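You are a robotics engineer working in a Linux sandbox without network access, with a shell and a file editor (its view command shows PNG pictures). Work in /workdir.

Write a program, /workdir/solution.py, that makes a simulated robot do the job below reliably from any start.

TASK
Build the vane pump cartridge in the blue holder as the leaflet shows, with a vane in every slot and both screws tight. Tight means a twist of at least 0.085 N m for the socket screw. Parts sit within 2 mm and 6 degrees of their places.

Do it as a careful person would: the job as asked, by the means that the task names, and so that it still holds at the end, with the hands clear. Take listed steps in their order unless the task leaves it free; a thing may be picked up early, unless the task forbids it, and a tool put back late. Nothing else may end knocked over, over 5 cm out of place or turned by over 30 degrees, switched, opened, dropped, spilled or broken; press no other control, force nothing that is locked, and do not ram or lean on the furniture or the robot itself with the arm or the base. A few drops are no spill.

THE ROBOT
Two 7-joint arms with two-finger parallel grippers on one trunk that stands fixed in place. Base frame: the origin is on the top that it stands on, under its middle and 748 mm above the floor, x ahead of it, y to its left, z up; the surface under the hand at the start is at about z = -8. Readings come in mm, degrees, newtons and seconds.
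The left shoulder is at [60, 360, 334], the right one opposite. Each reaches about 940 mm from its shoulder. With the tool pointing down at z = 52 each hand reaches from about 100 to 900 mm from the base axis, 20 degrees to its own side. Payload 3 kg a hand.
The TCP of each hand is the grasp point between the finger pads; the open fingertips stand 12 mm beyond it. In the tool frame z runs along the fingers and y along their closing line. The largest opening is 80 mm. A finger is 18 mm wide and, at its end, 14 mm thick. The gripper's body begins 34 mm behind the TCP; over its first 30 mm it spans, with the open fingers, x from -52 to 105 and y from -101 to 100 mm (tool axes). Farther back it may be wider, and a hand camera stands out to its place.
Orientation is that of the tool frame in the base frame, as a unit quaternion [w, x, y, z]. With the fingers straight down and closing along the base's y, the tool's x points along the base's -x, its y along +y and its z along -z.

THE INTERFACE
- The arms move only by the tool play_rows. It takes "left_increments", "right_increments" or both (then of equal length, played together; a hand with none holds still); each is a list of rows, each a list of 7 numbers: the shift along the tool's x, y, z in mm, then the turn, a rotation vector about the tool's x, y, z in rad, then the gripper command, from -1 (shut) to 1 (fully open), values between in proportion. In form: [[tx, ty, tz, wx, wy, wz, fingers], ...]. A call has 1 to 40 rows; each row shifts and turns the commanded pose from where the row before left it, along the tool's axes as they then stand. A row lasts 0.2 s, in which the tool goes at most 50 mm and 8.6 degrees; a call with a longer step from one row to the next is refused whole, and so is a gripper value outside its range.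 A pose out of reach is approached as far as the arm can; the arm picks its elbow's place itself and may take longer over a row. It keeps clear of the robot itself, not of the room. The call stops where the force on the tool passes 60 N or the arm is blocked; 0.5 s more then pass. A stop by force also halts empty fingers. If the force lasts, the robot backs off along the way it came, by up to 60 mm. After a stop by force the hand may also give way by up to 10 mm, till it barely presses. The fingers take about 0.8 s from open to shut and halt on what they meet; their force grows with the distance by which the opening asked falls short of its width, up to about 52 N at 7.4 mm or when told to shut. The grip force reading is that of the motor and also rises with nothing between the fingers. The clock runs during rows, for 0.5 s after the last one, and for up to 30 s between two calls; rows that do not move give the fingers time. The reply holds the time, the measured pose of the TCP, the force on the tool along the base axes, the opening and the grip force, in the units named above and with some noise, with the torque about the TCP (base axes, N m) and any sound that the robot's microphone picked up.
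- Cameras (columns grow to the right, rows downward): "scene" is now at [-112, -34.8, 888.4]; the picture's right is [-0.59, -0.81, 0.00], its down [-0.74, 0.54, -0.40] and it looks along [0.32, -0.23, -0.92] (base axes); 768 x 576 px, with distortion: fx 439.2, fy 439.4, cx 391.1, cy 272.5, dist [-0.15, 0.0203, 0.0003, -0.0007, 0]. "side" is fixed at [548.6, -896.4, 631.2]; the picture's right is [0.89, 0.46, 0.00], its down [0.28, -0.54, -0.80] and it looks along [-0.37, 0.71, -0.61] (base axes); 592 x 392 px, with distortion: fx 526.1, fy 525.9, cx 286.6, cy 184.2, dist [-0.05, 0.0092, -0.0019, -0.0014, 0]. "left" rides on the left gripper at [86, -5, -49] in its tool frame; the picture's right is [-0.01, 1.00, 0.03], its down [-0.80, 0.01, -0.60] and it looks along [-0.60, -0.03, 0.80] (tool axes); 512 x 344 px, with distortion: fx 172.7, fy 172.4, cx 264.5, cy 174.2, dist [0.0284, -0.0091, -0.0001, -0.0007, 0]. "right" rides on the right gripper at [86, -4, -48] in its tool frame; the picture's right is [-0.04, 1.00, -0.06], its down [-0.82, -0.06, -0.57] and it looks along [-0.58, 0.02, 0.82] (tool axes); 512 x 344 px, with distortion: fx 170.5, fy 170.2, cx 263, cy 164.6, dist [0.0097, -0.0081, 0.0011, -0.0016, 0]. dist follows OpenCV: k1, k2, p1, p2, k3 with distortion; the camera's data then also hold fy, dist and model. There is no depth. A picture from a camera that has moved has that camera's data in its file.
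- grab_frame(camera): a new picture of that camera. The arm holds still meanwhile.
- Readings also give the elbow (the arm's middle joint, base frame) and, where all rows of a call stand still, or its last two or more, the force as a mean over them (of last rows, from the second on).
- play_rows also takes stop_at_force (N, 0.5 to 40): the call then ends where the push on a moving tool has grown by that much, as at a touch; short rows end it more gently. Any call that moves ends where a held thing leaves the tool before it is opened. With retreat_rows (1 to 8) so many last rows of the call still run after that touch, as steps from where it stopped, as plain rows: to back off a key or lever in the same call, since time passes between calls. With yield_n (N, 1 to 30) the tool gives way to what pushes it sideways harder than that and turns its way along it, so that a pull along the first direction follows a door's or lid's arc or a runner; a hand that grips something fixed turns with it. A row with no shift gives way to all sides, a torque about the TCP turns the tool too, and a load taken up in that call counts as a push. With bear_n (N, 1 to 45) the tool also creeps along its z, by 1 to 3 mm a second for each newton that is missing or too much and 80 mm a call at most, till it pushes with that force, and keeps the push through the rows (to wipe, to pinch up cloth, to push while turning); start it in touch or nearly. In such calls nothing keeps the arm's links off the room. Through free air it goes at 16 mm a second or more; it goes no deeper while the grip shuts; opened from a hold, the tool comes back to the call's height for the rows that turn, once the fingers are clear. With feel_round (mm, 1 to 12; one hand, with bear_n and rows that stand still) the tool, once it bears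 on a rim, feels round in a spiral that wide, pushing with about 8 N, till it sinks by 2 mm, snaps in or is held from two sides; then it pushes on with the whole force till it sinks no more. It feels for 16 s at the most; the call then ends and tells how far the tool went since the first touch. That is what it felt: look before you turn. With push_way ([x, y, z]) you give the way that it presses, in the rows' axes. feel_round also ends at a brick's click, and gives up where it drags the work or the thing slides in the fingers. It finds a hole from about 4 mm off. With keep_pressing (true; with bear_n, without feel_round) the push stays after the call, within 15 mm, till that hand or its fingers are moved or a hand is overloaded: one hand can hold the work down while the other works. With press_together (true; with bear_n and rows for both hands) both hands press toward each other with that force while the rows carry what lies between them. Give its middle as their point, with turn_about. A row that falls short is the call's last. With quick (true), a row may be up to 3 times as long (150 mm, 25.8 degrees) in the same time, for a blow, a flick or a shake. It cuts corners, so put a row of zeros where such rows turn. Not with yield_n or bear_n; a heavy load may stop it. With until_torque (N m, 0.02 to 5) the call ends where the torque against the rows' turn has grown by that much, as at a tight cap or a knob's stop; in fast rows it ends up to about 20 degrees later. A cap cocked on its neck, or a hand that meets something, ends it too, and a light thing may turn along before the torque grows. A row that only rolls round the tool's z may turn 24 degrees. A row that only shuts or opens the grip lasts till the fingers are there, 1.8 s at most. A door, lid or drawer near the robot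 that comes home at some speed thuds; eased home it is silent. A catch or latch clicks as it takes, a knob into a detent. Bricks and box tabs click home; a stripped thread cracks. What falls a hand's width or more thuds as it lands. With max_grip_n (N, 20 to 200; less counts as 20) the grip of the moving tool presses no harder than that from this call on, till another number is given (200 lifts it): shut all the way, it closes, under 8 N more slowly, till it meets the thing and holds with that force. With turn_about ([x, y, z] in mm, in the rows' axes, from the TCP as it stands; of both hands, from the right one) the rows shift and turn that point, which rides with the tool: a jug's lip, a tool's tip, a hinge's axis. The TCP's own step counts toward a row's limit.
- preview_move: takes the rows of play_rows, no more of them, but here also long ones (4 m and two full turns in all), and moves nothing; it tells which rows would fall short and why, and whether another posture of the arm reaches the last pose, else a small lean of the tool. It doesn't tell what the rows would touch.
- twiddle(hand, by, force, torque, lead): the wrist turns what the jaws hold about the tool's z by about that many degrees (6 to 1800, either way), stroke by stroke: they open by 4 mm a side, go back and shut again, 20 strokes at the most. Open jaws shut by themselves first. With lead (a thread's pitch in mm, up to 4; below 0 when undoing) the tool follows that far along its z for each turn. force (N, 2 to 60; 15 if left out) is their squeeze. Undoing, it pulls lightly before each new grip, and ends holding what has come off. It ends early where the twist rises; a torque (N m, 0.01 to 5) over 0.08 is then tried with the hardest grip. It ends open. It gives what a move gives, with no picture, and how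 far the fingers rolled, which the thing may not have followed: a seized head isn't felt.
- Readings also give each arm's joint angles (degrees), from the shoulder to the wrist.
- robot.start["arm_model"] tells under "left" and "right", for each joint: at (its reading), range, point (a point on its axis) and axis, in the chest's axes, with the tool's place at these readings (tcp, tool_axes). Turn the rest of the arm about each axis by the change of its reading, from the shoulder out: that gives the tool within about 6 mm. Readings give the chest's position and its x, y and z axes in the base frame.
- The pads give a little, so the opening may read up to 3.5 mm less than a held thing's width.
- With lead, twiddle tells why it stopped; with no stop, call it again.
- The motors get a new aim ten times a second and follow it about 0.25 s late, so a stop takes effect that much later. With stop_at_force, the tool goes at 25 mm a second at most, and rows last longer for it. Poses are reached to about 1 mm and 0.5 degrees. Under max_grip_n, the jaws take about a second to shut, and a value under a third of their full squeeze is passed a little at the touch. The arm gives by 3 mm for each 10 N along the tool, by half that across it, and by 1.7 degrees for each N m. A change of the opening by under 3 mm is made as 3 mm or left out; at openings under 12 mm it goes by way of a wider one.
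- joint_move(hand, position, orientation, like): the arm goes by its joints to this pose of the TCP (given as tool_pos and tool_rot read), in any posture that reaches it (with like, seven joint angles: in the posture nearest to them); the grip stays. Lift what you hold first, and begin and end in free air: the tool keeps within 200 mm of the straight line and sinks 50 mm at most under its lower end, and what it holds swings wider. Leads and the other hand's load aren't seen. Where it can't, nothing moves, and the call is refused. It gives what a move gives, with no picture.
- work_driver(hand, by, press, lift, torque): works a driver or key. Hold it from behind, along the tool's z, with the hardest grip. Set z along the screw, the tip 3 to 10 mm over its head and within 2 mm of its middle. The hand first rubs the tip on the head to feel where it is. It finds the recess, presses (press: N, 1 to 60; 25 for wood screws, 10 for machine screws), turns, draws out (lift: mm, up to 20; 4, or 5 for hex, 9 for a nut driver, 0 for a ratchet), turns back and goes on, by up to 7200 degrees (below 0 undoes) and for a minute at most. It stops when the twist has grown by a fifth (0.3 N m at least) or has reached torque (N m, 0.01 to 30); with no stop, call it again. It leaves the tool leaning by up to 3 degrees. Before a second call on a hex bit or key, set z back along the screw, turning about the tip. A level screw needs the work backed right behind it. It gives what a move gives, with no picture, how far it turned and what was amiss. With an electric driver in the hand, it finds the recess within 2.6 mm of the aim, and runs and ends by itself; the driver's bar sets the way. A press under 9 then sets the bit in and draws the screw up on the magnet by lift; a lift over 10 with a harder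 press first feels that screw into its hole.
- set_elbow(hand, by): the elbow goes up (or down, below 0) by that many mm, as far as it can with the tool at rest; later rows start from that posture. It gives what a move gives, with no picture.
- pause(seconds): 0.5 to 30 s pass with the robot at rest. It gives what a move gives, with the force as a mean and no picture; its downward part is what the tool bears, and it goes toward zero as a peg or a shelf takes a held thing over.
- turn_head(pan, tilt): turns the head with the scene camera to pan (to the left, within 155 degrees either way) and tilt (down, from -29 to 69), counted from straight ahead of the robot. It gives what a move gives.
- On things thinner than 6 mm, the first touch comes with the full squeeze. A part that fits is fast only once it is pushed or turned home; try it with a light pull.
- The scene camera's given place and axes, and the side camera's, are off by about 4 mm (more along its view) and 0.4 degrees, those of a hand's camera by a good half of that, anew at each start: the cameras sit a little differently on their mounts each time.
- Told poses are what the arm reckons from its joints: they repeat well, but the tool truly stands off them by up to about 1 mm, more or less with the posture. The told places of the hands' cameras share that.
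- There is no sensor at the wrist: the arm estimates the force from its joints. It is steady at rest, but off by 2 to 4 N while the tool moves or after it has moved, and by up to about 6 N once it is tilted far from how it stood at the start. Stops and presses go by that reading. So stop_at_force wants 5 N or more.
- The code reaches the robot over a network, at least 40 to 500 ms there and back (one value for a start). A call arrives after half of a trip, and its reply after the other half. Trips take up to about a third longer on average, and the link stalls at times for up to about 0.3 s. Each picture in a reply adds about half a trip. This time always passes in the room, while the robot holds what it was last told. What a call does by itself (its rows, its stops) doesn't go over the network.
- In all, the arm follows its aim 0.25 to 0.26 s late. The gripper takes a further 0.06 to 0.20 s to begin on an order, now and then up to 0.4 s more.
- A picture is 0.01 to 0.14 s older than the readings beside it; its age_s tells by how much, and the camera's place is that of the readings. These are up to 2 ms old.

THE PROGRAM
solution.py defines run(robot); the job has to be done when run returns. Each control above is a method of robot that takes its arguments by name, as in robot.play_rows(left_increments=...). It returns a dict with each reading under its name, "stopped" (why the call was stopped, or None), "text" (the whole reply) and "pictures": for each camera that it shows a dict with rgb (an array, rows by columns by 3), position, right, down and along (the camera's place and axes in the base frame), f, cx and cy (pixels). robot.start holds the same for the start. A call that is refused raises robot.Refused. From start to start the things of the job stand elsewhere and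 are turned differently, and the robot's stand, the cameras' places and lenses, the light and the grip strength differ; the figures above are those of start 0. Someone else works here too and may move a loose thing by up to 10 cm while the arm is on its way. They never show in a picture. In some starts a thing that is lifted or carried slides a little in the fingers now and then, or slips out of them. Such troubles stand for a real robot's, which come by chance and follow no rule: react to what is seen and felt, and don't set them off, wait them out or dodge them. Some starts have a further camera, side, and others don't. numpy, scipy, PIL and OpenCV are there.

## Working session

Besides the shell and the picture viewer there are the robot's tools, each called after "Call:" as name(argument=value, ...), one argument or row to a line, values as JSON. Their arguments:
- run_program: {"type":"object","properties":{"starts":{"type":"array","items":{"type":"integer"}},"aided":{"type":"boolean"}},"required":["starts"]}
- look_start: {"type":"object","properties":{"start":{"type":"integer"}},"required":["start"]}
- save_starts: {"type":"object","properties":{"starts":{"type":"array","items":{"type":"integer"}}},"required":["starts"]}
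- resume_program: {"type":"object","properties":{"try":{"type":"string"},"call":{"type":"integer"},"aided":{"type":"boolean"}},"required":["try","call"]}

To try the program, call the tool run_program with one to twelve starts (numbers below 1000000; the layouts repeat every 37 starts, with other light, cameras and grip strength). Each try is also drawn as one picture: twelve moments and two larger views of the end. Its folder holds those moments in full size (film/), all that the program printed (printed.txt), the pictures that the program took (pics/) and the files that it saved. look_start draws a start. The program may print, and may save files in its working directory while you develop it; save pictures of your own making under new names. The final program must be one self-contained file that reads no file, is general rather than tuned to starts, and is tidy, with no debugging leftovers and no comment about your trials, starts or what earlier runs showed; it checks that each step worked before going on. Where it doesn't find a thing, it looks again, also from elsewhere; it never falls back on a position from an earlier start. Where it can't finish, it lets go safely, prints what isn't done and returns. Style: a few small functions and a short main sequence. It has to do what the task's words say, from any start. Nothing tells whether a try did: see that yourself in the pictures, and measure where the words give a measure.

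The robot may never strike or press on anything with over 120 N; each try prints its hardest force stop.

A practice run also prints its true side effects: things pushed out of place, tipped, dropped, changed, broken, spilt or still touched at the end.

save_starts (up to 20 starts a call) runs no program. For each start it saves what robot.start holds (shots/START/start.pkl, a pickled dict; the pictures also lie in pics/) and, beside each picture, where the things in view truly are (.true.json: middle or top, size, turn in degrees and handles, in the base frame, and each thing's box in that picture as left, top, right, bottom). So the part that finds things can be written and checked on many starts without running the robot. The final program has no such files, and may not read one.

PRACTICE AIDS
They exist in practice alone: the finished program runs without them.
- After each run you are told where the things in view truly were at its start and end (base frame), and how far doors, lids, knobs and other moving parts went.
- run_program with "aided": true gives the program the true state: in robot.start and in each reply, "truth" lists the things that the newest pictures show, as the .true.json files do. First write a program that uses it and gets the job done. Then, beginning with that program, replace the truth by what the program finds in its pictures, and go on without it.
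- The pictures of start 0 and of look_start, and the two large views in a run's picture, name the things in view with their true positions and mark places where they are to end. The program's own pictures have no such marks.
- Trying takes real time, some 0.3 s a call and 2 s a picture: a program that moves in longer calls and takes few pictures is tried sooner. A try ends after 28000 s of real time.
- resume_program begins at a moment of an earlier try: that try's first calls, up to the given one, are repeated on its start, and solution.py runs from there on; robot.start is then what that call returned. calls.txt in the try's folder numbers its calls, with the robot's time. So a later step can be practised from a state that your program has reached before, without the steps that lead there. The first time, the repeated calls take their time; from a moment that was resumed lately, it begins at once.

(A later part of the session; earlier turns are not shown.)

```bash
cd /workdir && wc -l src/*.py && cat src/e_job.py
```

```text
  381 src/a_vision.py
  182 src/b_arm.py
  239 src/c_bench.py
  345 src/d_find.py
  672 src/e_job.py
 1819 total


# ---------------------------------------------------------------- moving parts

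# How a part is held. height: the TCP over its foot; turn: the step between the hand's possible turns on it.
Handling = namedtuple("Handling", "height turn")
HANDLING = {"port plate": Handling(19, 15), "dowel": Handling(42, 15), "rotor": Handling(20, 15),
            "cam ring": Handling(18, 15), "vane": Handling(25, 180), "pressure plate": Handling(15, 15),
            "screw": Handling(48, 15), "key": Handling(76, 180)}
PRESS_FIT = "dowel", "port plate"

# Where a part goes: one of the seats on a parent. Heights over the seat: where it is clear of everything, where it
# meets a rim (any number of these), and where it is let go. An arm that is unfit must not bring it there.
Target = namedtuple("Target", "parent seats heights unfit", defaults=[()])
Move = namedtuple("Move", "cost arm flipped grip seat", defaults=[None] * 4)


def turns(seats, step):
    return [seat @ frame(yaw=yaw) for seat in seats for yaw in range(0, 360, step)]


def seat_pose(target, seat):
    return target.parent.pose @ seat if target.parent else seat


def over_seat(target, seat, grip, stage=0):
    """The pose of a hand that holds a part at one of the heights over a seat."""
    return raised(seat_pose(target, seat) @ grip, target.heights[stage])


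def free_seats(bench, thing, target):
    taken = [other.seat for other in bench.things.values()
             if thing.store and other.store and other is not thing and other.parent is target.parent]
    return [seat for seat in target.seats if all(distance(seat, other) > 3 for other in taken)]


def between_pads(shape, grip):
    """The points of a part that lie between the pads, in the hand's frame."""
    points = carry(inverse(grip), shape)
    return points[(abs(points[:, 0]) < 11) & (points[:, 2] > -15)]


def grip_width(shape, grip):
    return np.ptp(between_pads(shape, grip)[:, 1])


def square_grips(kind):
    """The grips by which a part is put in or, if it has fallen over, handed over."""
    if kind in HANDLING:
        return turns([frame(z=HANDLING[kind].height)], HANDLING[kind].turn)
    return [turn @ FALLS[kind].grip for turn in turns([frame()], 15 if "upturned" in kind else PERIODS[kind])]


def laid_flat(thing):
    """The turn that lays a leaning round part down, at least so far that it settles on its face."""
    turn = frame()
    if thing.part in ROUNDS:
        turn[:3, :3] = Rotation.from_rotvec(np.cross(thing.lean[:3, 2], [0, 0, 1])).as_matrix()
        turn[2, 3] = -carry(turn, thing.shape)[:, 2].min()
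    return turn


def leaning_grips(thing):
    """Grips on a round part's rim that close level and keep the hand off the table, also once it is laid flat."""
    shape, hand, flat = SHAPES[thing.kind], box_corners(hand_boxes(60, 60)), laid_flat(thing)
    top, width = shape[shape[:, 0] > 15, 2].max(), ROUNDS[thing.part][1]
    grips = [thing.lean @ frame(0, 0, top - depth + abs(pitch) / 40, yaw, pitch) @ frame(z=4.5)
             for yaw, pitch, depth in product(range(0, 360, 10), range(-90, 91, 5), (0, width / 3))]
    return [grip for grip in grips if abs(grip[2, 1]) < 0.15
            and all(pose[2, 2] > 0.63 and carry(pose, hand)[:, 2].min() > 0.5 for pose in (grip, flat @ grip))]


def low_grips(thing):
    """Grips on a lying part, across it or along it, ever more askew, off its middle and leaning."""
    shape, chance = thing.shape, np.random.default_rng(0)
    for trial in range(1500):
        skew, along, pitch = chance.uniform(-1, 1, 3) * min(1, trial // 4 / 60)
        turn = frame(yaw=90 * trial + 20 * skew)
        span = carry(inverse(turn), shape)[:, 0]
        spot = turn @ frame((min(span) + max(span) + along * (np.ptp(span) + 12)) / 2)
        _, y, z = between_pads(shape, spot).T
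        grip = spot @ frame(0, (min(y) + max(y)) / 2, min(z) + 6 * pitch ** 2, 0, 40 * pitch * abs(pitch)) @ frame(z=12)
        x, y, z = between_pads(shape, grip).T
        caught = y[(abs(x) < 5.5) & (z > -10.4)]
        if len(caught) and np.ptp(y) < min(66, np.ptp(caught) + 2.5):
            yield grip


def any_grips(thing):
    """The grips that do for putting a part aside."""
    return list(low_grips(thing)) if thing.lying else square_grips(thing.kind) if thing.store else leaning_grips(thing)


def awkwardness(thing, grip):
    """The cost of a grip that lies off the part's middle, is shallow, leans, or closes askew on a lying part."""
    lean, skew = abs(1 - grip[2, 2]), 1 - abs(grip[:, 1] @ thing.lean[:, :2]).max()
    usual = HANDLING[thing.kind].height if thing.kind in HANDLING else FALLS[thing.kind].grip[2, 3]
    off = length(grip[:2, 3] - thing.shape.mean(0)[:2]) + max(0, (inverse(thing.lean) @ grip)[2, 3] - usual)
    return off / 6 + (30 * lean ** 0.5 + 15 * skew if thing.lying else 4 * lean)


def approach(thing, pose, grip):
    """Where the hand stands over a part, and where it grasps it."""
    return [pose @ grip @ frame(z=thing.shape[:, 2].max() + 32 - grip[2, 3]), pose @ grip]


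def cheapest(moves):
    return min(moves, key=lambda move: move.cost, default=Move(np.inf))


class Planner:
    """Weighs the ways to pick up a thing and to put it down. A way that is barred costs infinitely much."""

    def __init__(self, bench, thing, *ignored):
        self.bench, self.thing, self.points, self.known = bench, thing, bench.obstacles(thing, *ignored), {}

    def cost(self, move, poses):
        """The cost of standing at these poses, the lowest last, and of looking at the work from over it."""
        width = round(grip_width(self.thing.shape, move.grip))
        key = move.arm, move.flipped, width, (poses[-1].round(2) + 0.0).tobytes()
            floor = poses[-1][2, 3] - 9.5 if self.thing.lying else -np.inf  # the fingers may touch what it lies on
            room = hand_boxes(0 if self.thing.lying else width, width + ROOM), self.points[self.points[:, 2] > floor]
            self.known[key] = self.bench.strain(move.arm, move.flipped, poses, *room)
            if self.known[key] < np.inf:
                self.known[key] += min(3, self.bench.strain(move.arm, move.flipped, [poses[0] @ frame(46)], *room))

    def put_down(self, move, target):
        """Completes a move with the free seat that is reached most easily."""
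        def cost(seat):
            return move.cost + self.cost(move, [over_seat(target, seat, move.grip, stage) for stage in (0, -1)])

        return cheapest(move._replace(seat=seat, cost=cost(seat)) for seat in free_seats(self.bench, self.thing, target))

    def transfer(self, start, target, grips=None):
        picks = [Move(change + awkwardness(self.thing, grip), arm, flipped, grip)
                 for grip in grips or square_grips(self.thing.kind)
                 for arm, flipped, change in self.bench.postures() if arm not in target.unfit]
        picks = [move._replace(cost=move.cost + self.cost(move, approach(self.thing, start, move.grip)))
                 for move in picks]
        best = Move(np.inf)
        for move in sorted(picks, key=lambda move: move.cost):
            if move.cost < best.cost - 0.5:
                best = cheapest([best, self.put_down(move, target)])
        return best


def free_spots(bench, thing):
    """Places on the table with room round them: near the holder, near the thing, and before either arm."""
    points, holder = bench.obstacles(thing), bench.things["holder"].pose
    spots = [frame(x, y, bench.table) for x in range(170, 471, 25) for y in range(-400, 201, 25)
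             if length(holder[:2, 3] - [x, y]) < 330]
    rooms = [min(60, *length(points[:, :2] - spot[:2, 3], axis=1) - np.clip(points[:, 2] - bench.table, 0, 70))
             for spot in spots]
    best = {i for near in (holder, thing.pose, frame(300, 50), frame(260, -330))
            for i in np.argsort([0.1 * distance(spot, near) - room for spot, room in zip(spots, rooms)])[:2]}
    return Target(None, turns([spots[i] for i in best], 45), (25, 0))


def stopovers(bench, thing, target):
    """The places to put a thing aside from which it is brought to the target most easily."""
    planner = Planner(bench, Thing(thing.kind, thing.seat, thing.store), thing)
    store = thing.kind in HANDLING and thing.store or free_spots(bench, thing)
    costs = [planner.transfer(seat_pose(store, seat), target).cost for seat in store.seats]
    return store._replace(seats=[seat for seat, cost in zip(store.seats, costs) if cost <= min(costs) + 4])


def fetch(bench, thing, target, grips=None, lift=True):
    """Picks up a thing, if a hand can bring it to the target. It first looks, till plan and picture agree."""
    for _ in range(25):
        move = Planner(bench, thing).transfer(thing.pose, target, grips)
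        print('plan', thing.kind, round(float(move.cost), 1), move.cost < np.inf and (move.arm.name, move.flipped, numbers(move.grip)[[0, 1, 3, 4]].round().tolist()))  # DEV
        if move.cost == np.inf:
            return False
        bench.engage(move.arm, move.flipped)
        move.arm.opening = grip_width(thing.shape, move.grip) + ROOM
        with suppress(OutOfReach):
            if thing.lost_at or stands_as_known(bench, thing, move):
                above, grasp = approach(thing, thing.pose, move.grip)
                bench.travel(move.arm, above, grasp)
                if not grips or bench.route(move.arm, over_seat(target, move.seat, move.grip)):
                    pick(bench, move.arm, thing, move.grip, lift)
                    return True
                bench.bar(move.arm, grasp)
    raise Missing(f"the {thing.kind} cannot be picked up")


def stands_as_known(bench, thing, move):
    before = thing.pose
    view = aim(bench, move.arm, approach(thing, before, move.grip)[0], thing.parent or thing)
    if thing.kind == "port plate" != which_plate(view, thing.pose):
        other = bench.things["pressure plate"]
        thing.seat, other.seat = other.seat, thing.seat
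    return distance(before, thing.pose) < 6 and abs(numbers(inverse(before) @ thing.pose)[3]) < 6


def pick(bench, arm, thing, grip, lift):
    """Grasps a part. Beside a lying one, the fingertips first go down till they touch."""
    above, grasp = approach(thing, thing.pose, grip)
    near = above @ frame(z=-14)
    arm.move(near, near, near)
    arm.settle(near, 1.0)
    try:
        if not arm.touch(raised(grasp, -8 * thing.lying), 10) and not thing.lying:
            arm.settle(grasp, 0.8)
        elif rise(arm.pose, grasp) > (2.5 + 1.5 * thing.lying if thing.store else 5):
            raise Missing(f"the fingers met something on their way to the {thing.kind}")
        elif thing.lying:
            thing.seat = raised(thing.seat, rise(arm.pose, grasp))
        arm.grasp(thing, grip_width(thing.shape, grip))
    except Missing:
        thing.misses.append(thing.pose)
        if thing.lost_at:
            bench.bar(arm, grasp)
        elif len(thing.misses) > 1:
            thing.lose()
        raise
    print(' held', arm.width, numbers(inverse(grip) @ inverse(thing.seat))[:4])  # DEV
    if lift:
        arm.move(raised(above, 4), step=12)


def meetings(bench, giver, grips):
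    """Pairs of poses at which both hands can hold a part, the lowest first. The grips are in the giver's frame."""
    points, boxes, pitch = bench.obstacles(giver.load), hand_boxes(0, 80), 40 * grips[0][2, 2] - 45
    for z, y, x in product((110, 220, 330), (0, -70, 60, -140), (430, 370)):
        give = frame(x, y, bench.table + z - 1.6 * pitch, 90 * giver.side, pitch)
        get = max((give @ grip for grip in grips), key=lambda pose: 2 * pose[0, 0] + pose[2, 0])
        if all(clearance(pose @ frame(z=back), boxes, points) > 25 for pose in (give, get) for back in (0, 90)):
            yield give, get


def hand_over(bench, thing):
    """Rights a part that has fallen over: the other hand takes it from its top, with the fingers crosswise."""
    giver, taker, fall = thing.parent, bench.other(thing.parent), FALLS[thing.kind]
    part = thing.seat @ fall.stand
    if part[0, 2] < -0.5:
        part = thing.seat @ frame(yaw=180) @ fall.stand
    grips = [part @ grip @ frame(z=1.5) for grip in square_grips(fall.part)]
    for give, get in meetings(bench, giver, sorted(grips, key=lambda grip: abs(grip[1, 1]))[:2]):
        print(' meet', numbers(give).round(), numbers(get).round())  # DEV
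        with suppress(OutOfReach):
            bench.travel(giver, give)
            taker.parked = False
            bench.travel(taker, get @ frame(z=90), get)
            break
    else:
        raise Trouble("the hands find no place to meet")
    get, thing.square = giver.pose @ inverse(give) @ get, False
    width = grip_width(SHAPES[fall.part], square_grips(fall.part)[0])
    taker.opening = width + ROOM
    taker.move(*[get @ frame(z=30)] * 3, step=15)
    taker.settle(get @ frame(z=30), 0.8)
    try:
        if taker.touch(get, 10):
            raise Trouble(f"the {taker.name} hand met something as it reached for the {fall.part}")
        taker.settle(get, 0.5)
        taker.grasp(thing, width)
        thing.kind, thing.seat, thing.square = fall.part, upright(inverse(taker.pose) @ giver.pose @ part), True
        print(' taken', taker.width, numbers(inverse(taker.pose) @ giver.pose @ part))  # DEV
        thing.seat[1, 3] = 0
        giver.release()
        giver.move(giver.pose @ frame(z=50), step=12)
    finally:
        taker.move(taker.pose @ frame(z=60), step=12)
    bench.put_away(giver)


def hover(arm, pose):
    """Brings the load's foot right over its hole, down to a pose or to where it touches."""
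    if rise(arm.pose, pose) > 3:
        arm.touch(pose)
    arm.settle(raised(pose, max(0, rise(arm.pose, pose))), 0.3, -arm.load.seat[2, 3])


def lower(arm, home, heights):
    """Lowers the load past each rim, feeling for the way in where it catches. Tells whether it got past them all."""
    for rim, floor in zip(heights[1:-1], [*np.add(heights[2:-1], 4), heights[-1]]):
        hover(arm, raised(home, rim + 2))
        goal, unloaded = raised(home, floor - 2), arm.force
        for force, radius in ((8, 3), (14, 5), (14, 5)):
            if arm.touch(goal, force) and rise(arm.pose, home) > rim - 1.5:
                arm.move(*[arm.pose] * 6, bear_n=10, feel_round=radius)
            print(' down', rim, numbers(inverse(home) @ arm.pose)[:4])  # DEV
            if rise(arm.pose, home) < floor + 1.5:
                break
            goal = at_height(frame(*0.2 * np.subtract(arm.force, unloaded)) @ arm.pose, goal[2, 3])
        if rise(arm.pose, home) > max(rim - 3, floor + 1.5):
            return False
    return rise(arm.pose, home) < heights[-1] + 8


def best_seat(bench, thing, target):
    """The seat for a thing that is held, if its hand gets to one."""
    move = Planner(bench, thing).put_down(Move(0, thing.parent, thing.parent.flipped, inverse(thing.seat)), target)
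< truncated lines 304-363 >
...est(move._replace(cost=rank + weighed(move, shift @ move.grip), seat=shift)
                                                for move in moves[:100] for rank, shift in enumerate(shifts))
    print('drag', round(cost, 1), cost < np.inf and (arm.name, flipped, numbers(inverse(thing.pose) @ start), shift[:2, 3]))  # DEV
    if thing.parent or cost == np.inf:
        raise Missing(f"no hand can take the {thing.kind}")
    bench.engage(arm, flipped)
    arm.set_fingers(0)
    bench.travel(arm, start @ frame(z=30), start)
    arm.settle(start @ frame(z=30), 1.0)
    arm.touch(start @ frame(z=-6))
    arm.move(shift @ arm.pose, step=3, bear_n=7)
    arm.move(arm.pose @ frame(z=40), step=12)
    thing.seat = shift @ thing.seat
    thing.lose()


def place(bench, thing, target):
    """Puts a part that is held into its place, and sees that it is there. On the bare table it may tip or roll."""
    arm, grip = thing.parent, inverse(thing.seat)
    bench.engage(arm, arm.flipped)
    seat = best_seat(bench, thing, target)
    if seat is None:
        raise Trouble(f"the {thing.kind} cannot be put down")
    if target.parent:
        aim(bench, arm, over_seat(target, seat, grip), target.parent)
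        in_hand(bench, thing)  # DEV
    home, over = seat_pose(target, seat) @ grip, over_seat(target, seat, grip)
    bench.travel(arm, over, over_seat(target, seat, grip, -1))
    try:
        if not insert(arm, home, target):
            arm.move(over, step=12)
            thing.misfits += 1
            thing.square = thing.misfits % 2 > 0
            raise Trouble(f"the {thing.kind} does not go into its place")
    except Slipped:
        if rise(arm.pose, home) > target.heights[1] + 3:
            raise
        arm.release()
    thing.parent, thing.seat, thing.square, thing.lost_at = target.parent, seat, True, None
    arm.move(over if target.parent else arm.pose @ frame(z=40), step=20)
    if not target.parent:
        thing.lose()
    elif not seated(bench, arm, thing):
        thing.lose()
        raise Trouble(f"the {thing.kind} is not in its place")


def insert(arm, home, target):
    """Lowers the load into its seat and lets go. Tells whether it went in; if not, it is still held."""
    if not target.parent:
        arm.touch(raised(home, -3))
    elif target.parent.kind == "rotor":
        return drop_in(arm, home, target.heights)
    elif not lower(arm, home, target.heights):
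        return False
    elif (arm.load.kind, target.parent.kind) == PRESS_FIT and not press_home(arm, home):
        return False
    arm.release()
    return True


def drop_in(arm, home, heights):
    """Starts a vane in its slot, shifting it about under a light push where it catches, and lets it drop."""
    vane, (_, rim, started), way = arm.load, heights, np.linspace(0, 1, 36) ** 0.5
    shifts = iter(np.diff(polar(2.5 * way, 1080 * way), axis=0))
    hover(arm, raised(home, rim + 2))
    arm.touch(raised(home, started - 2))
    for _ in way[1:]:
        if rise(arm.pose, home) < started:
            print(' down', _, numbers(inverse(home) @ arm.pose)[:4])  # DEV
            arm.release()
            with suppress(Missing):
                arm.grasp(vane, 3)
            break
        push = arm.force[2]
        arm.move(frame(*next(shifts) if push > 4 else (0, 0), max(0.25 * (push - 9), -2)) @ arm.pose)
    return not arm.load


def seated(bench, arm, thing):
    """Checks a round part by sight and a slender one by touch. A vane is out of reach once it has dropped in."""
    if thing.store:
        return thing.parent.kind == "rotor" or feel_top(arm, thing)
    view = bench.look_at(arm, arm.pose)
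    seen = fit([view], EDGES[thing.kind], thing.pose, range(6), (6, 4, 2, 1.5))[0]
    print(' seated', numbers(inverse(thing.pose) @ seen), length(carry(seen - thing.pose, EDGES[thing.kind][:, [0, 1, 5]]), axis=1).max().round(1))  # DEV
    return length(carry(seen - thing.pose, EDGES[thing.kind][:, [0, 1, 5]]), axis=1).max() < 6 and refresh(view, thing) > 0.4


def press_home(arm, home):
    """Presses ever harder. The arm gives sideways under the load, so each time it is led back over the hole."""
    start = arm.pose
    for force in (12, 19, 26, 33, 40, 45, 45, 45):
        if rise(arm.pose, home) > 0.7:
            back = (start - arm.pose)[:2, 3] + 0.15 * np.array(arm.force[:2])
            arm.move(*[frame(*back) @ arm.pose] * 6, bear_n=force)
            print(' press', force, numbers(inverse(home) @ arm.pose)[:4], arm.force)  # DEV
    return rise(arm.pose, home) < 8


def feel_top(arm, thing):
    """Feels with the shut fingers whether a part stands in its seat. A dowel that stands proud is pushed on."""
    over, top = arm.pose, at_height(arm.pose, thing.points[:, 2].max() + 12)
    press_fit = (thing.kind, thing.parent.kind) == PRESS_FIT
    arm.set_fingers(0)
    if arm.width > 1:
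        thing.seat = raised(thing.seat, rise(over, thing.pose) - HANDLING[thing.kind].height)
        arm.grasp(thing, arm.width)
        raise Trouble(f"the {thing.kind} has clung to the fingers")
    arm.move(raised(top, 18))
    there = arm.touch(raised(top, -6))
    print(' top', rise(arm.pose, top))  # DEV
    if press_fit:
        press_home(arm, raised(top, 0.5))
    proud = rise(arm.pose, top)
    arm.move(raised(over, 20))
    if press_fit and proud > 3:
        thing.seat = raised(thing.seat, proud)
        raise Trouble("a dowel does not go all the way in")
    return there and proud > -8


# ---------------------------------------------------------------- the job

def regroup(bench, troubles):
    """Backs off after trouble and, if something was not where it was thought to be, finds out what has moved."""
    for arm in (bench.left, bench.right):
        if not arm.parked and arm.pose[2, 3] < bench.table + 70:
            arm.move(arm.pose @ frame(z=36), step=12)
    misses = sum(isinstance(trouble, Missing) for trouble in troubles)
    searching = any(thing.lost_at for thing in bench.things.values())
    if isinstance(troubles[-1], Missing) and misses > 2 * searching:
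        bench.dead_ends.clear()
        survey(bench, loose(bench), misses > 1 and not searching)


def persist(bench, step, *arguments):
    """Does a step, and after trouble tries again."""
    troubles = []
    while len(troubles) < 14 and all(list(map(str, troubles)).count(str(last)) < 7 for last in troubles[-1:]):
        try:
            if troubles:
                regroup(bench, troubles)
            return step(bench, *arguments)
        except (Trouble, bench.robot.Refused) as trouble:
            print(f"trouble: {trouble}")
            troubles.append(trouble)
            mark_state(bench, None)  # DEV
    raise Trouble(troubles[-1])


def install(bench, thing, target):
    find_fallen(bench, thing, target)
    if thing.parent is not target.parent or all(distance(thing.seat, seat) > 3 for seat in target.seats):
        take(bench, thing, target)
        place(bench, thing, target)
        mark_state(bench, thing)  # DEV


def roomy_place(bench, vanes, target):
    """A near place to which the vane block can slide, by its last vane, so that the first or all are within reach."""
    def cost(vane, hinge, play=0):
        return planner.transfer(hinge @ frame(yaw=play) @ inverse(handle.seat) @ vane.seat, target).cost

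    block, handle = vanes[0].parent, vanes[-1]
    planner, body = Planner(bench, handle, block, *vanes), np.array([[[-70, -33, -10, 70, 33, 40]]])
    others = planner.points[planner.points[:, 2] < bench.table + 32]
    least = min(clearance(block.pose, body, others) - 1, 10)
    slides = [(0, 0, 0), *product(range(20, 161, 20), range(0, 360, 20), (0, -20, 20, -40, 40, -60, 60))]
    best = Move(np.inf, seat=block.pose)
    for way, heading, turn in sorted(slides, key=lambda slide: slide[0] + abs(slide[2])):
        hinges = [frame(*polar(share * way, heading)) @ handle.pose @ frame(yaw=share * turn)
                  for share in (0.25, 0.5, 0.75, 1)]
        *poses, goal = hinges @ inverse(handle.seat)
        effort = (way > 0) * 2 + (way + abs(turn)) / 30
        if effort < best.cost - 3 and all(clearance(pose, body, others) > least for pose in (goal, *poses)):
            first = np.mean([min(40, cost(vanes[0], hinges[-1], play)) for play in (-7, 0, 7)])
            total = effort + max([first] + [min(18, cost(vane, hinges[-1])) for vane in vanes if first < 18])
            if total < best.cost and planner.transfer(handle.pose, slid(handle, goal)).cost < np.inf:
                best = Move(total, seat=goal)
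    print('roomy', numbers(inverse(block.pose) @ best.seat)[:4].round(), round(best.cost))  # DEV
    return best.seat


def slid(vane, goal):
    return Target(Thing("vane block", goal), [vane.seat], (30, 14))


def slide_block(bench, vane, goal):
    """Slides the vane block over the table, by one of its vanes."""
    block, seat = vane.parent, vane.seat
    if not fetch(bench, vane, slid(vane, goal), lift=False):
        raise Missing("no hand can slide the vane block")
    arm, hitch = vane.parent, vane.seat @ inverse(seat)
    ends = [arm.pose, at_height(goal @ inverse(hitch), arm.pose[2, 3])]
    with suppress(Slipped):
        arm.move(*arm.path([arm.bearing(pose, arm.flipped) for pose in ends]), stop_at_force=15)
    block.seat = at_height(upright(arm.pose @ hitch), bench.table)
    vane.parent, vane.seat, vane.lost_at = block, seat, None
    arm.release()
    arm.move(raised(arm.pose, 32), step=12)


def fill_slot(bench, vanes, target, start):
    """Puts in the first of these vanes. If need be, their block is slid out first, and back before the last one."""
    vane, handle, block = vanes[0], vanes[-1], bench.things["vane block"]
    if vane.parent is block is handle.parent:
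        if vane is handle:
            goal, play = start, 25
        else:
            cramped = Planner(bench, vane).transfer(vane.pose, target).cost > 12
            goal, play = roomy_place(bench, vanes, target) if cramped else block.pose, 5
        if length(numbers(inverse(block.pose) @ goal) * [1, 1, 0, 1.5, 0, 0]) > play:
            slide_block(bench, handle, goal)
    install(bench, vane, target)


def fill_slots(bench):
    block, slots = bench.things["vane block"], [frame(*polar(14.2, angle), 0, angle) for angle in SLOT_ANGLES]
    target, start = Target(bench.things["rotor"], turns(slots, 180), (48, 24, 21.5)), block.pose
    vanes = [thing for thing in bench.things.values() if thing.store and thing.store.parent is block]
    vanes = [v for v in vanes if v.parent is not target.parent]; start = bench.first_poses["vane block"][1]  # DEV
    if not vanes: return  # DEV
    handle = min(vanes, key=lambda vane: Planner(bench, vane).transfer(vane.pose, target).cost)
    vanes.sort(key=lambda vane: (vane is handle, -length(vane.pose[:3, 3] - bench.left.shoulder)))
    vanes.sort(key=lambda vane: vane.parent is block)  # DEV
    for done in range(len(vanes)):
        persist(bench, fill_slot, vanes[done:], target, start)


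def tighten(bench, screw):
    """Drives a screw home with the key. A key that has tilted in the fingers is put aside and taken anew."""
    key, target = bench.things["key"], Target(screw, turns([frame(z=51)], 15), (26, 13))
    find_fallen(bench, key)
    arm = take(bench, key, target)
    seat = best_seat(bench, key, target)
    aim(bench, arm, over_seat(target, seat, inverse(key.seat)), screw.parent)
    in_hand(bench, key)  # DEV
    head = screw.pose @ seat @ inverse(upright(key.seat))
    bench.travel(arm, raised(head, 26))
    mark_state(bench, screw)  # DEV
    arm.touch(raised(head, -3), 6)
    start = at_height(head, arm.pose[2, 3] + 7)
    arm.move(start)
    arm.settle(start, 0.5, -key.seat[2, 3])
    try:
        drive(arm, key)
    finally:
        arm.move(at_height(arm.pose, head[2, 3] + 26), step=6)
        arm.lift_elbow()
        mark_state(bench, screw)  # DEV


def drive(arm, key):
    """Works the key till the screw has come to a stop and then holds the torque once more."""
    tip, turned, stopped = frame(0, 0, -HANDLING["key"].height, numbers(key.seat)[3]), 0, False
    for _ in range(12):
        reply = arm.note(arm.robot.work_driver(hand=arm.name, by=7200, press=10, lift=5, torque=0.25))
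        print(' driven', numbers(arm.pose))  # DEV
        key.seat = inverse(arm.pose) @ upright(arm.pose) @ tip  # the call leaves the key upright, not the hand
        key.square = key.seat[2, 2] > np.cos(np.radians(4))
        arm.move(upright(arm.pose @ tip) @ inverse(tip))
        if stopped and "twist" in str(reply["stopped"]) and reply["turned"] < 30:
            return
        turned, stopped = turned + reply["turned"], "twist" in str(reply["stopped"])
        if not stopped and (reply["stopped"] or not key.square):
            break
    raise Trouble(f"a screw is not yet tight after {turned:.0f} degrees more")


def put(bench, names, parent, seats, heights):
    for name in names:
        persist(bench, install, bench.things[name], Target(bench.things[parent], seats, heights))


def tighten_screws(bench):
    for name in SCREWS:
        persist(bench, tighten, bench.things[name])


def clear_hands(bench):
    """Puts down whatever is still held, and lifts both hands away from the work."""
    for thing in [arm.load for arm in (bench.left, bench.right) if arm.load]:
        for target in filter(None, (thing.kind in HANDLING and thing.store, free_spots(bench, thing))):
            with suppress(Trouble, bench.robot.Refused):
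                if thing.held:
                    place(bench, thing, target)
    for arm in (bench.left, bench.right):
        with suppress(Trouble):
            persist(bench, Bench.put_away, arm)


DOWELS, SCREWS = ["dowel 1", "dowel 2"], ["screw 2", "screw 1"]
STEPS = [
    ("find the parts", get_ready),
    ("port plate", put, ["port plate"], "holder", [frame(z=12)], (60, 44, 11, 0)),
    ("dowels", put, DOWELS, "port plate", turns([frame(*hole) for hole in DOWEL_HOLES], 15), (62, 14, 12)),
    ("rotor", put, ["rotor"], "holder", turns([frame(z=26)], 90), (48, 30, 0)),
    ("cam ring", put, ["cam ring"], "port plate", turns([frame(z=14)], 180), (48, 32, 0)),
    ("vanes", fill_slots),
    ("pressure plate", put, ["pressure plate"], "cam ring", turns([frame(z=24)], 180), (24, 8, 0)),
    ("screws", put, SCREWS, "pressure plate", turns([frame(*hole, -33) for hole in SCREW_HOLES], 15), (75, 45, 11)),
    ("tighten the screws", tighten_screws),
    ("put the key back", put, ["key"], "pin block", [frame(PIN_SEATS["key"], 0, 5, 90)], (40, 22, 0)),
]


def run(robot):
    bench = Bench(robot)
    for done, (_, step, *arguments) in enumerate(STEPS):
        if skip(bench, done): continue  # DEV
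        try:
            step(bench, *arguments)
        except (Trouble, robot.Refused) as trouble:
            print(f"stopped, as {trouble}; not done: {', '.join(name for name, *_ in STEPS[done:])}")
            break
    clear_hands(bench)
```

```bash
cd /workdir && cat src/b_arm.py
```

```text
# ---------------------------------------------------------------- arms

TOOL = frame(pitch=180)  # the tool frame of the interface, in the hand's frame
WRIST = frame(z=207)
ROOM = 12  # how much wider than a part the fingers open


class Arm:
    """One arm with its hand and camera. With the wrist flipped, it reaches in close to its own base."""

    def __init__(self, robot, name):
        self.robot, self.name = robot, name
        self.side = 1 if name == "right" else -1
        self.shoulder = np.add(robot.start["arm_model"][name]["point"][1], robot.start["chest position"])
        self.ready = frame(380, -300, 400) if name == "right" else frame(318, -9, 400)
        self.rest = frame(330, -330, 620) if name == "right" else frame(400, 190, 700)
        self.opening, self.flipped, self.parked = 80.0, False, False
        self.load, self.hold = None, 0.0
        self.bias, self.correction = np.eye(4), np.eye(4)  # of the places that it tells, and of its camera
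        self.note(robot.start)
        self.mount = inverse(self.pose) @ View(robot.start["pictures"][name]).camera

    def note(self, reply):
        """Takes the readings from a reply, and sees that the load is still held."""
        self.pose = self.bias @ frame(*reply[self.name + "_tool_pos"])
        self.pose[:3, :3] = Rotation.from_quat(np.roll(reply[self.name + "_tool_rot"], -1)).as_matrix() @ TOOL[:3, :3]
        self.width, self.force, self.joints, self.elbow = (
            reply[f"{self.name}_{key}"] for key in ("width", "force", "joint angles", "elbow"))
        if self.load and (self.width < 0.5 * self.hold or "left the tool" in str(reply.get("stopped"))):
            thing, self.load = self.load, None
            thing.lose()
            raise Slipped(f"the {thing.kind} slipped out of the fingers")
        return reply

    def rows(self, path, step, turn):
        rows, here = [], self.pose
        for goal in path:
            change = inverse(here @ TOOL) @ goal @ TOOL
            shift, twist = change[:3, 3], Rotation.from_matrix(change[:3, :3]).as_rotvec()
            count = int(max(length(shift) / step, np.degrees(length(twist)) / turn)) + 1
            rows += [[*Rotation.from_rotvec(-twist * i / count).apply(shift / count), *(twist / count),
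                      min(self.opening / 40 - 1, 1)] for i in range(count)]
            here = goal
        return np.array(rows).tolist()

    def reaches(self, path):
        rows = self.rows(path[::-1 - len(path) // 36][::-1], 1000, 90)
        return "every row is in reach" in self.robot.preview_move(**{self.name + "_increments": rows})["text"]

    def move(self, *path, step=35.0, **options):
        """Goes through the poses. Tells whether it got through without a stop."""
        rows = self.rows(path, step, 8.4)
        for first in range(0, len(rows), 40):
            reply = self.note(self.robot.play_rows(**{self.name + "_increments": rows[first:first + 40]}, **options))
            if reply["stopped"]:
                return False
        return True

    def touch(self, pose, force=8):
        """Goes slowly toward a pose. Tells whether it met something."""
        return not self.move(pose, step=3, stop_at_force=force)

    def settle(self, pose, within, below=0.0):
        """Nudges the hand till the point so far below its TCP stands right. The joints stick, so it takes tries."""
        for _ in range(6):
            miss = carry(pose - self.pose, [0, 0, -below])
            if length(miss[:2]) < within and abs(miss[2]) < max(within, 0.8) or length(self.force) > 14:
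                return
            self.move(frame(*0.8 * miss) @ self.pose)
            within *= 1.15
        if length(miss) > within + 3:
            raise OutOfReach(f"the {self.name} hand falls short of {pose[:3, 3].round()}")

    def set_fingers(self, opening):
        self.opening = opening
        self.move(*[self.pose] * 3)

    def grasp(self, thing, width):
        self.set_fingers(0)
        if not (1 < self.width < width + 5 if thing.lost_at else max(1, width - 2.3) < self.width < width + 1.1):
            found = self.width
            self.set_fingers(max(found, width) + ROOM)
            raise Missing(f"the fingers closed to {found} mm on the {thing.kind}")
        seat = inverse(self.pose) @ thing.pose
        seat[1, 3] = 0
        self.load, self.hold = thing, self.width
        thing.parent, thing.seat, thing.lost_at, thing.misses = self, seat, None, []

    def release(self):
        self.load = None
        self.set_fingers(self.hold + ROOM - 1)

    def look(self):
        view = View(self.robot.grab_frame(camera=self.name)["pictures"][self.name])
        view.hand, view.width = self.bias @ view.camera @ inverse(self.mount), self.width
        view.camera = self.bias @ view.camera @ self.correction
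        return view

    def links(self):
        """Points round the upper arm and round the forearm."""
        ball = 140 * unit([corner for corner in product((-1, 0, 1), repeat=3) if any(corner)])
        return [np.vstack([ball + self.elbow, ball + end]) for end in (self.shoulder, (self.pose @ WRIST)[:3, 3])]

    def bearing(self, pose, flipped):
        """A pose as seen from the shoulder: azimuth, radius, height, the hand's roll, pitch and lean."""
        x, y, z, yaw, pitch, lean = numbers(frame(*-self.shoulder[:2]) @ pose)
        azimuth, middle = np.degrees(np.arctan2(y, x)), 180 if flipped else 55
        return np.array([azimuth, np.hypot(x, y), z, wrap(self.side * (yaw - azimuth) - middle), pitch, lean])

    def here(self):
        """The hand's own bearing. The last joint tells which way round it has rolled."""
        bearing, roll = self.bearing(self.pose, self.flipped), -50 - self.joints[6]
        bearing[3] = roll + wrap(bearing[3] - roll)
        return bearing

    def at(self, azimuth, radius, z, roll, pitch=0.0, lean=0.0):
        yaw = azimuth + self.side * (roll + (180 if self.flipped else 55))
        return frame(*(self.shoulder[:2] + polar(radius, azimuth)), z, yaw, pitch, lean)

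    def slack(self, pose, flipped):
        """How far a pose lies within the arm's reach, in mm or degrees."""
        azimuth, radius, z, roll = self.bearing(pose @ WRIST, flipped)[:4]
        span = np.hypot(radius + (60 if flipped else -80), z - self.shoulder[2])
        flipped_room = min(572 - z - 0.86 * radius, 4000 * (pose[2, 2] - 0.98)) if flipped else np.inf
        off_mast = length(polar(min(radius, 360), min(self.side * azimuth, 108)) - [-120, 360]) - 70
        return min(span - 200, 712 - span, 135 - abs(roll), 150 - abs(azimuth), flipped_room, off_mast)

    def path(self, corners):
        """The poses of a path that goes round the shoulder from bearing to bearing."""
        path = []
        for a, b in zip(corners, corners[1:]):
            azimuth, radius, z, roll, pitch, lean = b - a
            way = length([np.radians(azimuth) * max(a[1], b[1]), radius, z])
            count = int(np.ceil(max(way / 33, length([azimuth + self.side * roll, pitch, lean]) / 7.8) - 0.02))
            path += [self.at(*(a + (b - a) * (i + 1) / count)) for i in range(count)]
        return path

    def take_posture(self, pose, like):
        orientation = np.roll(Rotation.from_matrix((pose @ TOOL)[:3, :3]).as_quat(), 1)
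        self.note(self.robot.joint_move(hand=self.name, position=pose[:3, 3].tolist(),
                                        orientation=orientation.tolist(), like=like))

    def flip_poses(self):
        return [self.at(-100, *rest) for rest in
                ([(210, 130, -110), (240, 110, -90), (230, 150, -90), (200, 110, -70), (220, 130, -50)] if self.flipped
                 else [(340, 200, 35), (330, 150, 35), (400, 200, 35), (360, 150, 0), (360, 220, 70)])]

    def flip(self):
        """Flips the wrist over, beside the robot. The hand has to be empty and to stand at a flip pose."""
        self.flipped = not self.flipped
        for pose in self.flip_poses():
            with suppress(self.robot.Refused):
                return self.take_posture(pose, [-112, 0, 0, 158, -145, -20, 55] if self.flipped
                                         else [-100, -20, 0, 165, 0, 40, -90])
        self.flipped = not self.flipped
        raise Trouble("the wrist does not flip")

    def twisted(self):
        """Whether the elbow has swung far out, as it does over many moves."""
        return abs(self.joints[2]) > 35 or abs(self.joints[0] - self.bearing(self.pose, False)[0] * self.side) > 60

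    def lift_elbow(self):
        shoulder, twist = np.sin(np.radians(self.joints[1:3]))
        if abs(shoulder * twist) > 0.25 and not self.flipped:
            self.note(self.robot.set_elbow(hand=self.name, by=200))

    def unwind(self):
        """Turns the shoulder back. The hand has to stand at its ready pose."""
        with suppress(self.robot.Refused):
            self.take_posture(self.ready, [10, -45, 0, 146, 0, 77, 10] if self.side > 0
                              else [55, -19, 0, 129, 0, 70, 55])

    def park(self):
        """Lifts the hand out of the way of the other arm and of the scene camera."""
        self.move(at_height(self.pose, max(400, self.pose[2, 3])), self.rest, step=48)
        self.parked = True

    def unpark(self):
        self.move(self.ready, step=48)
        self.parked = False
```

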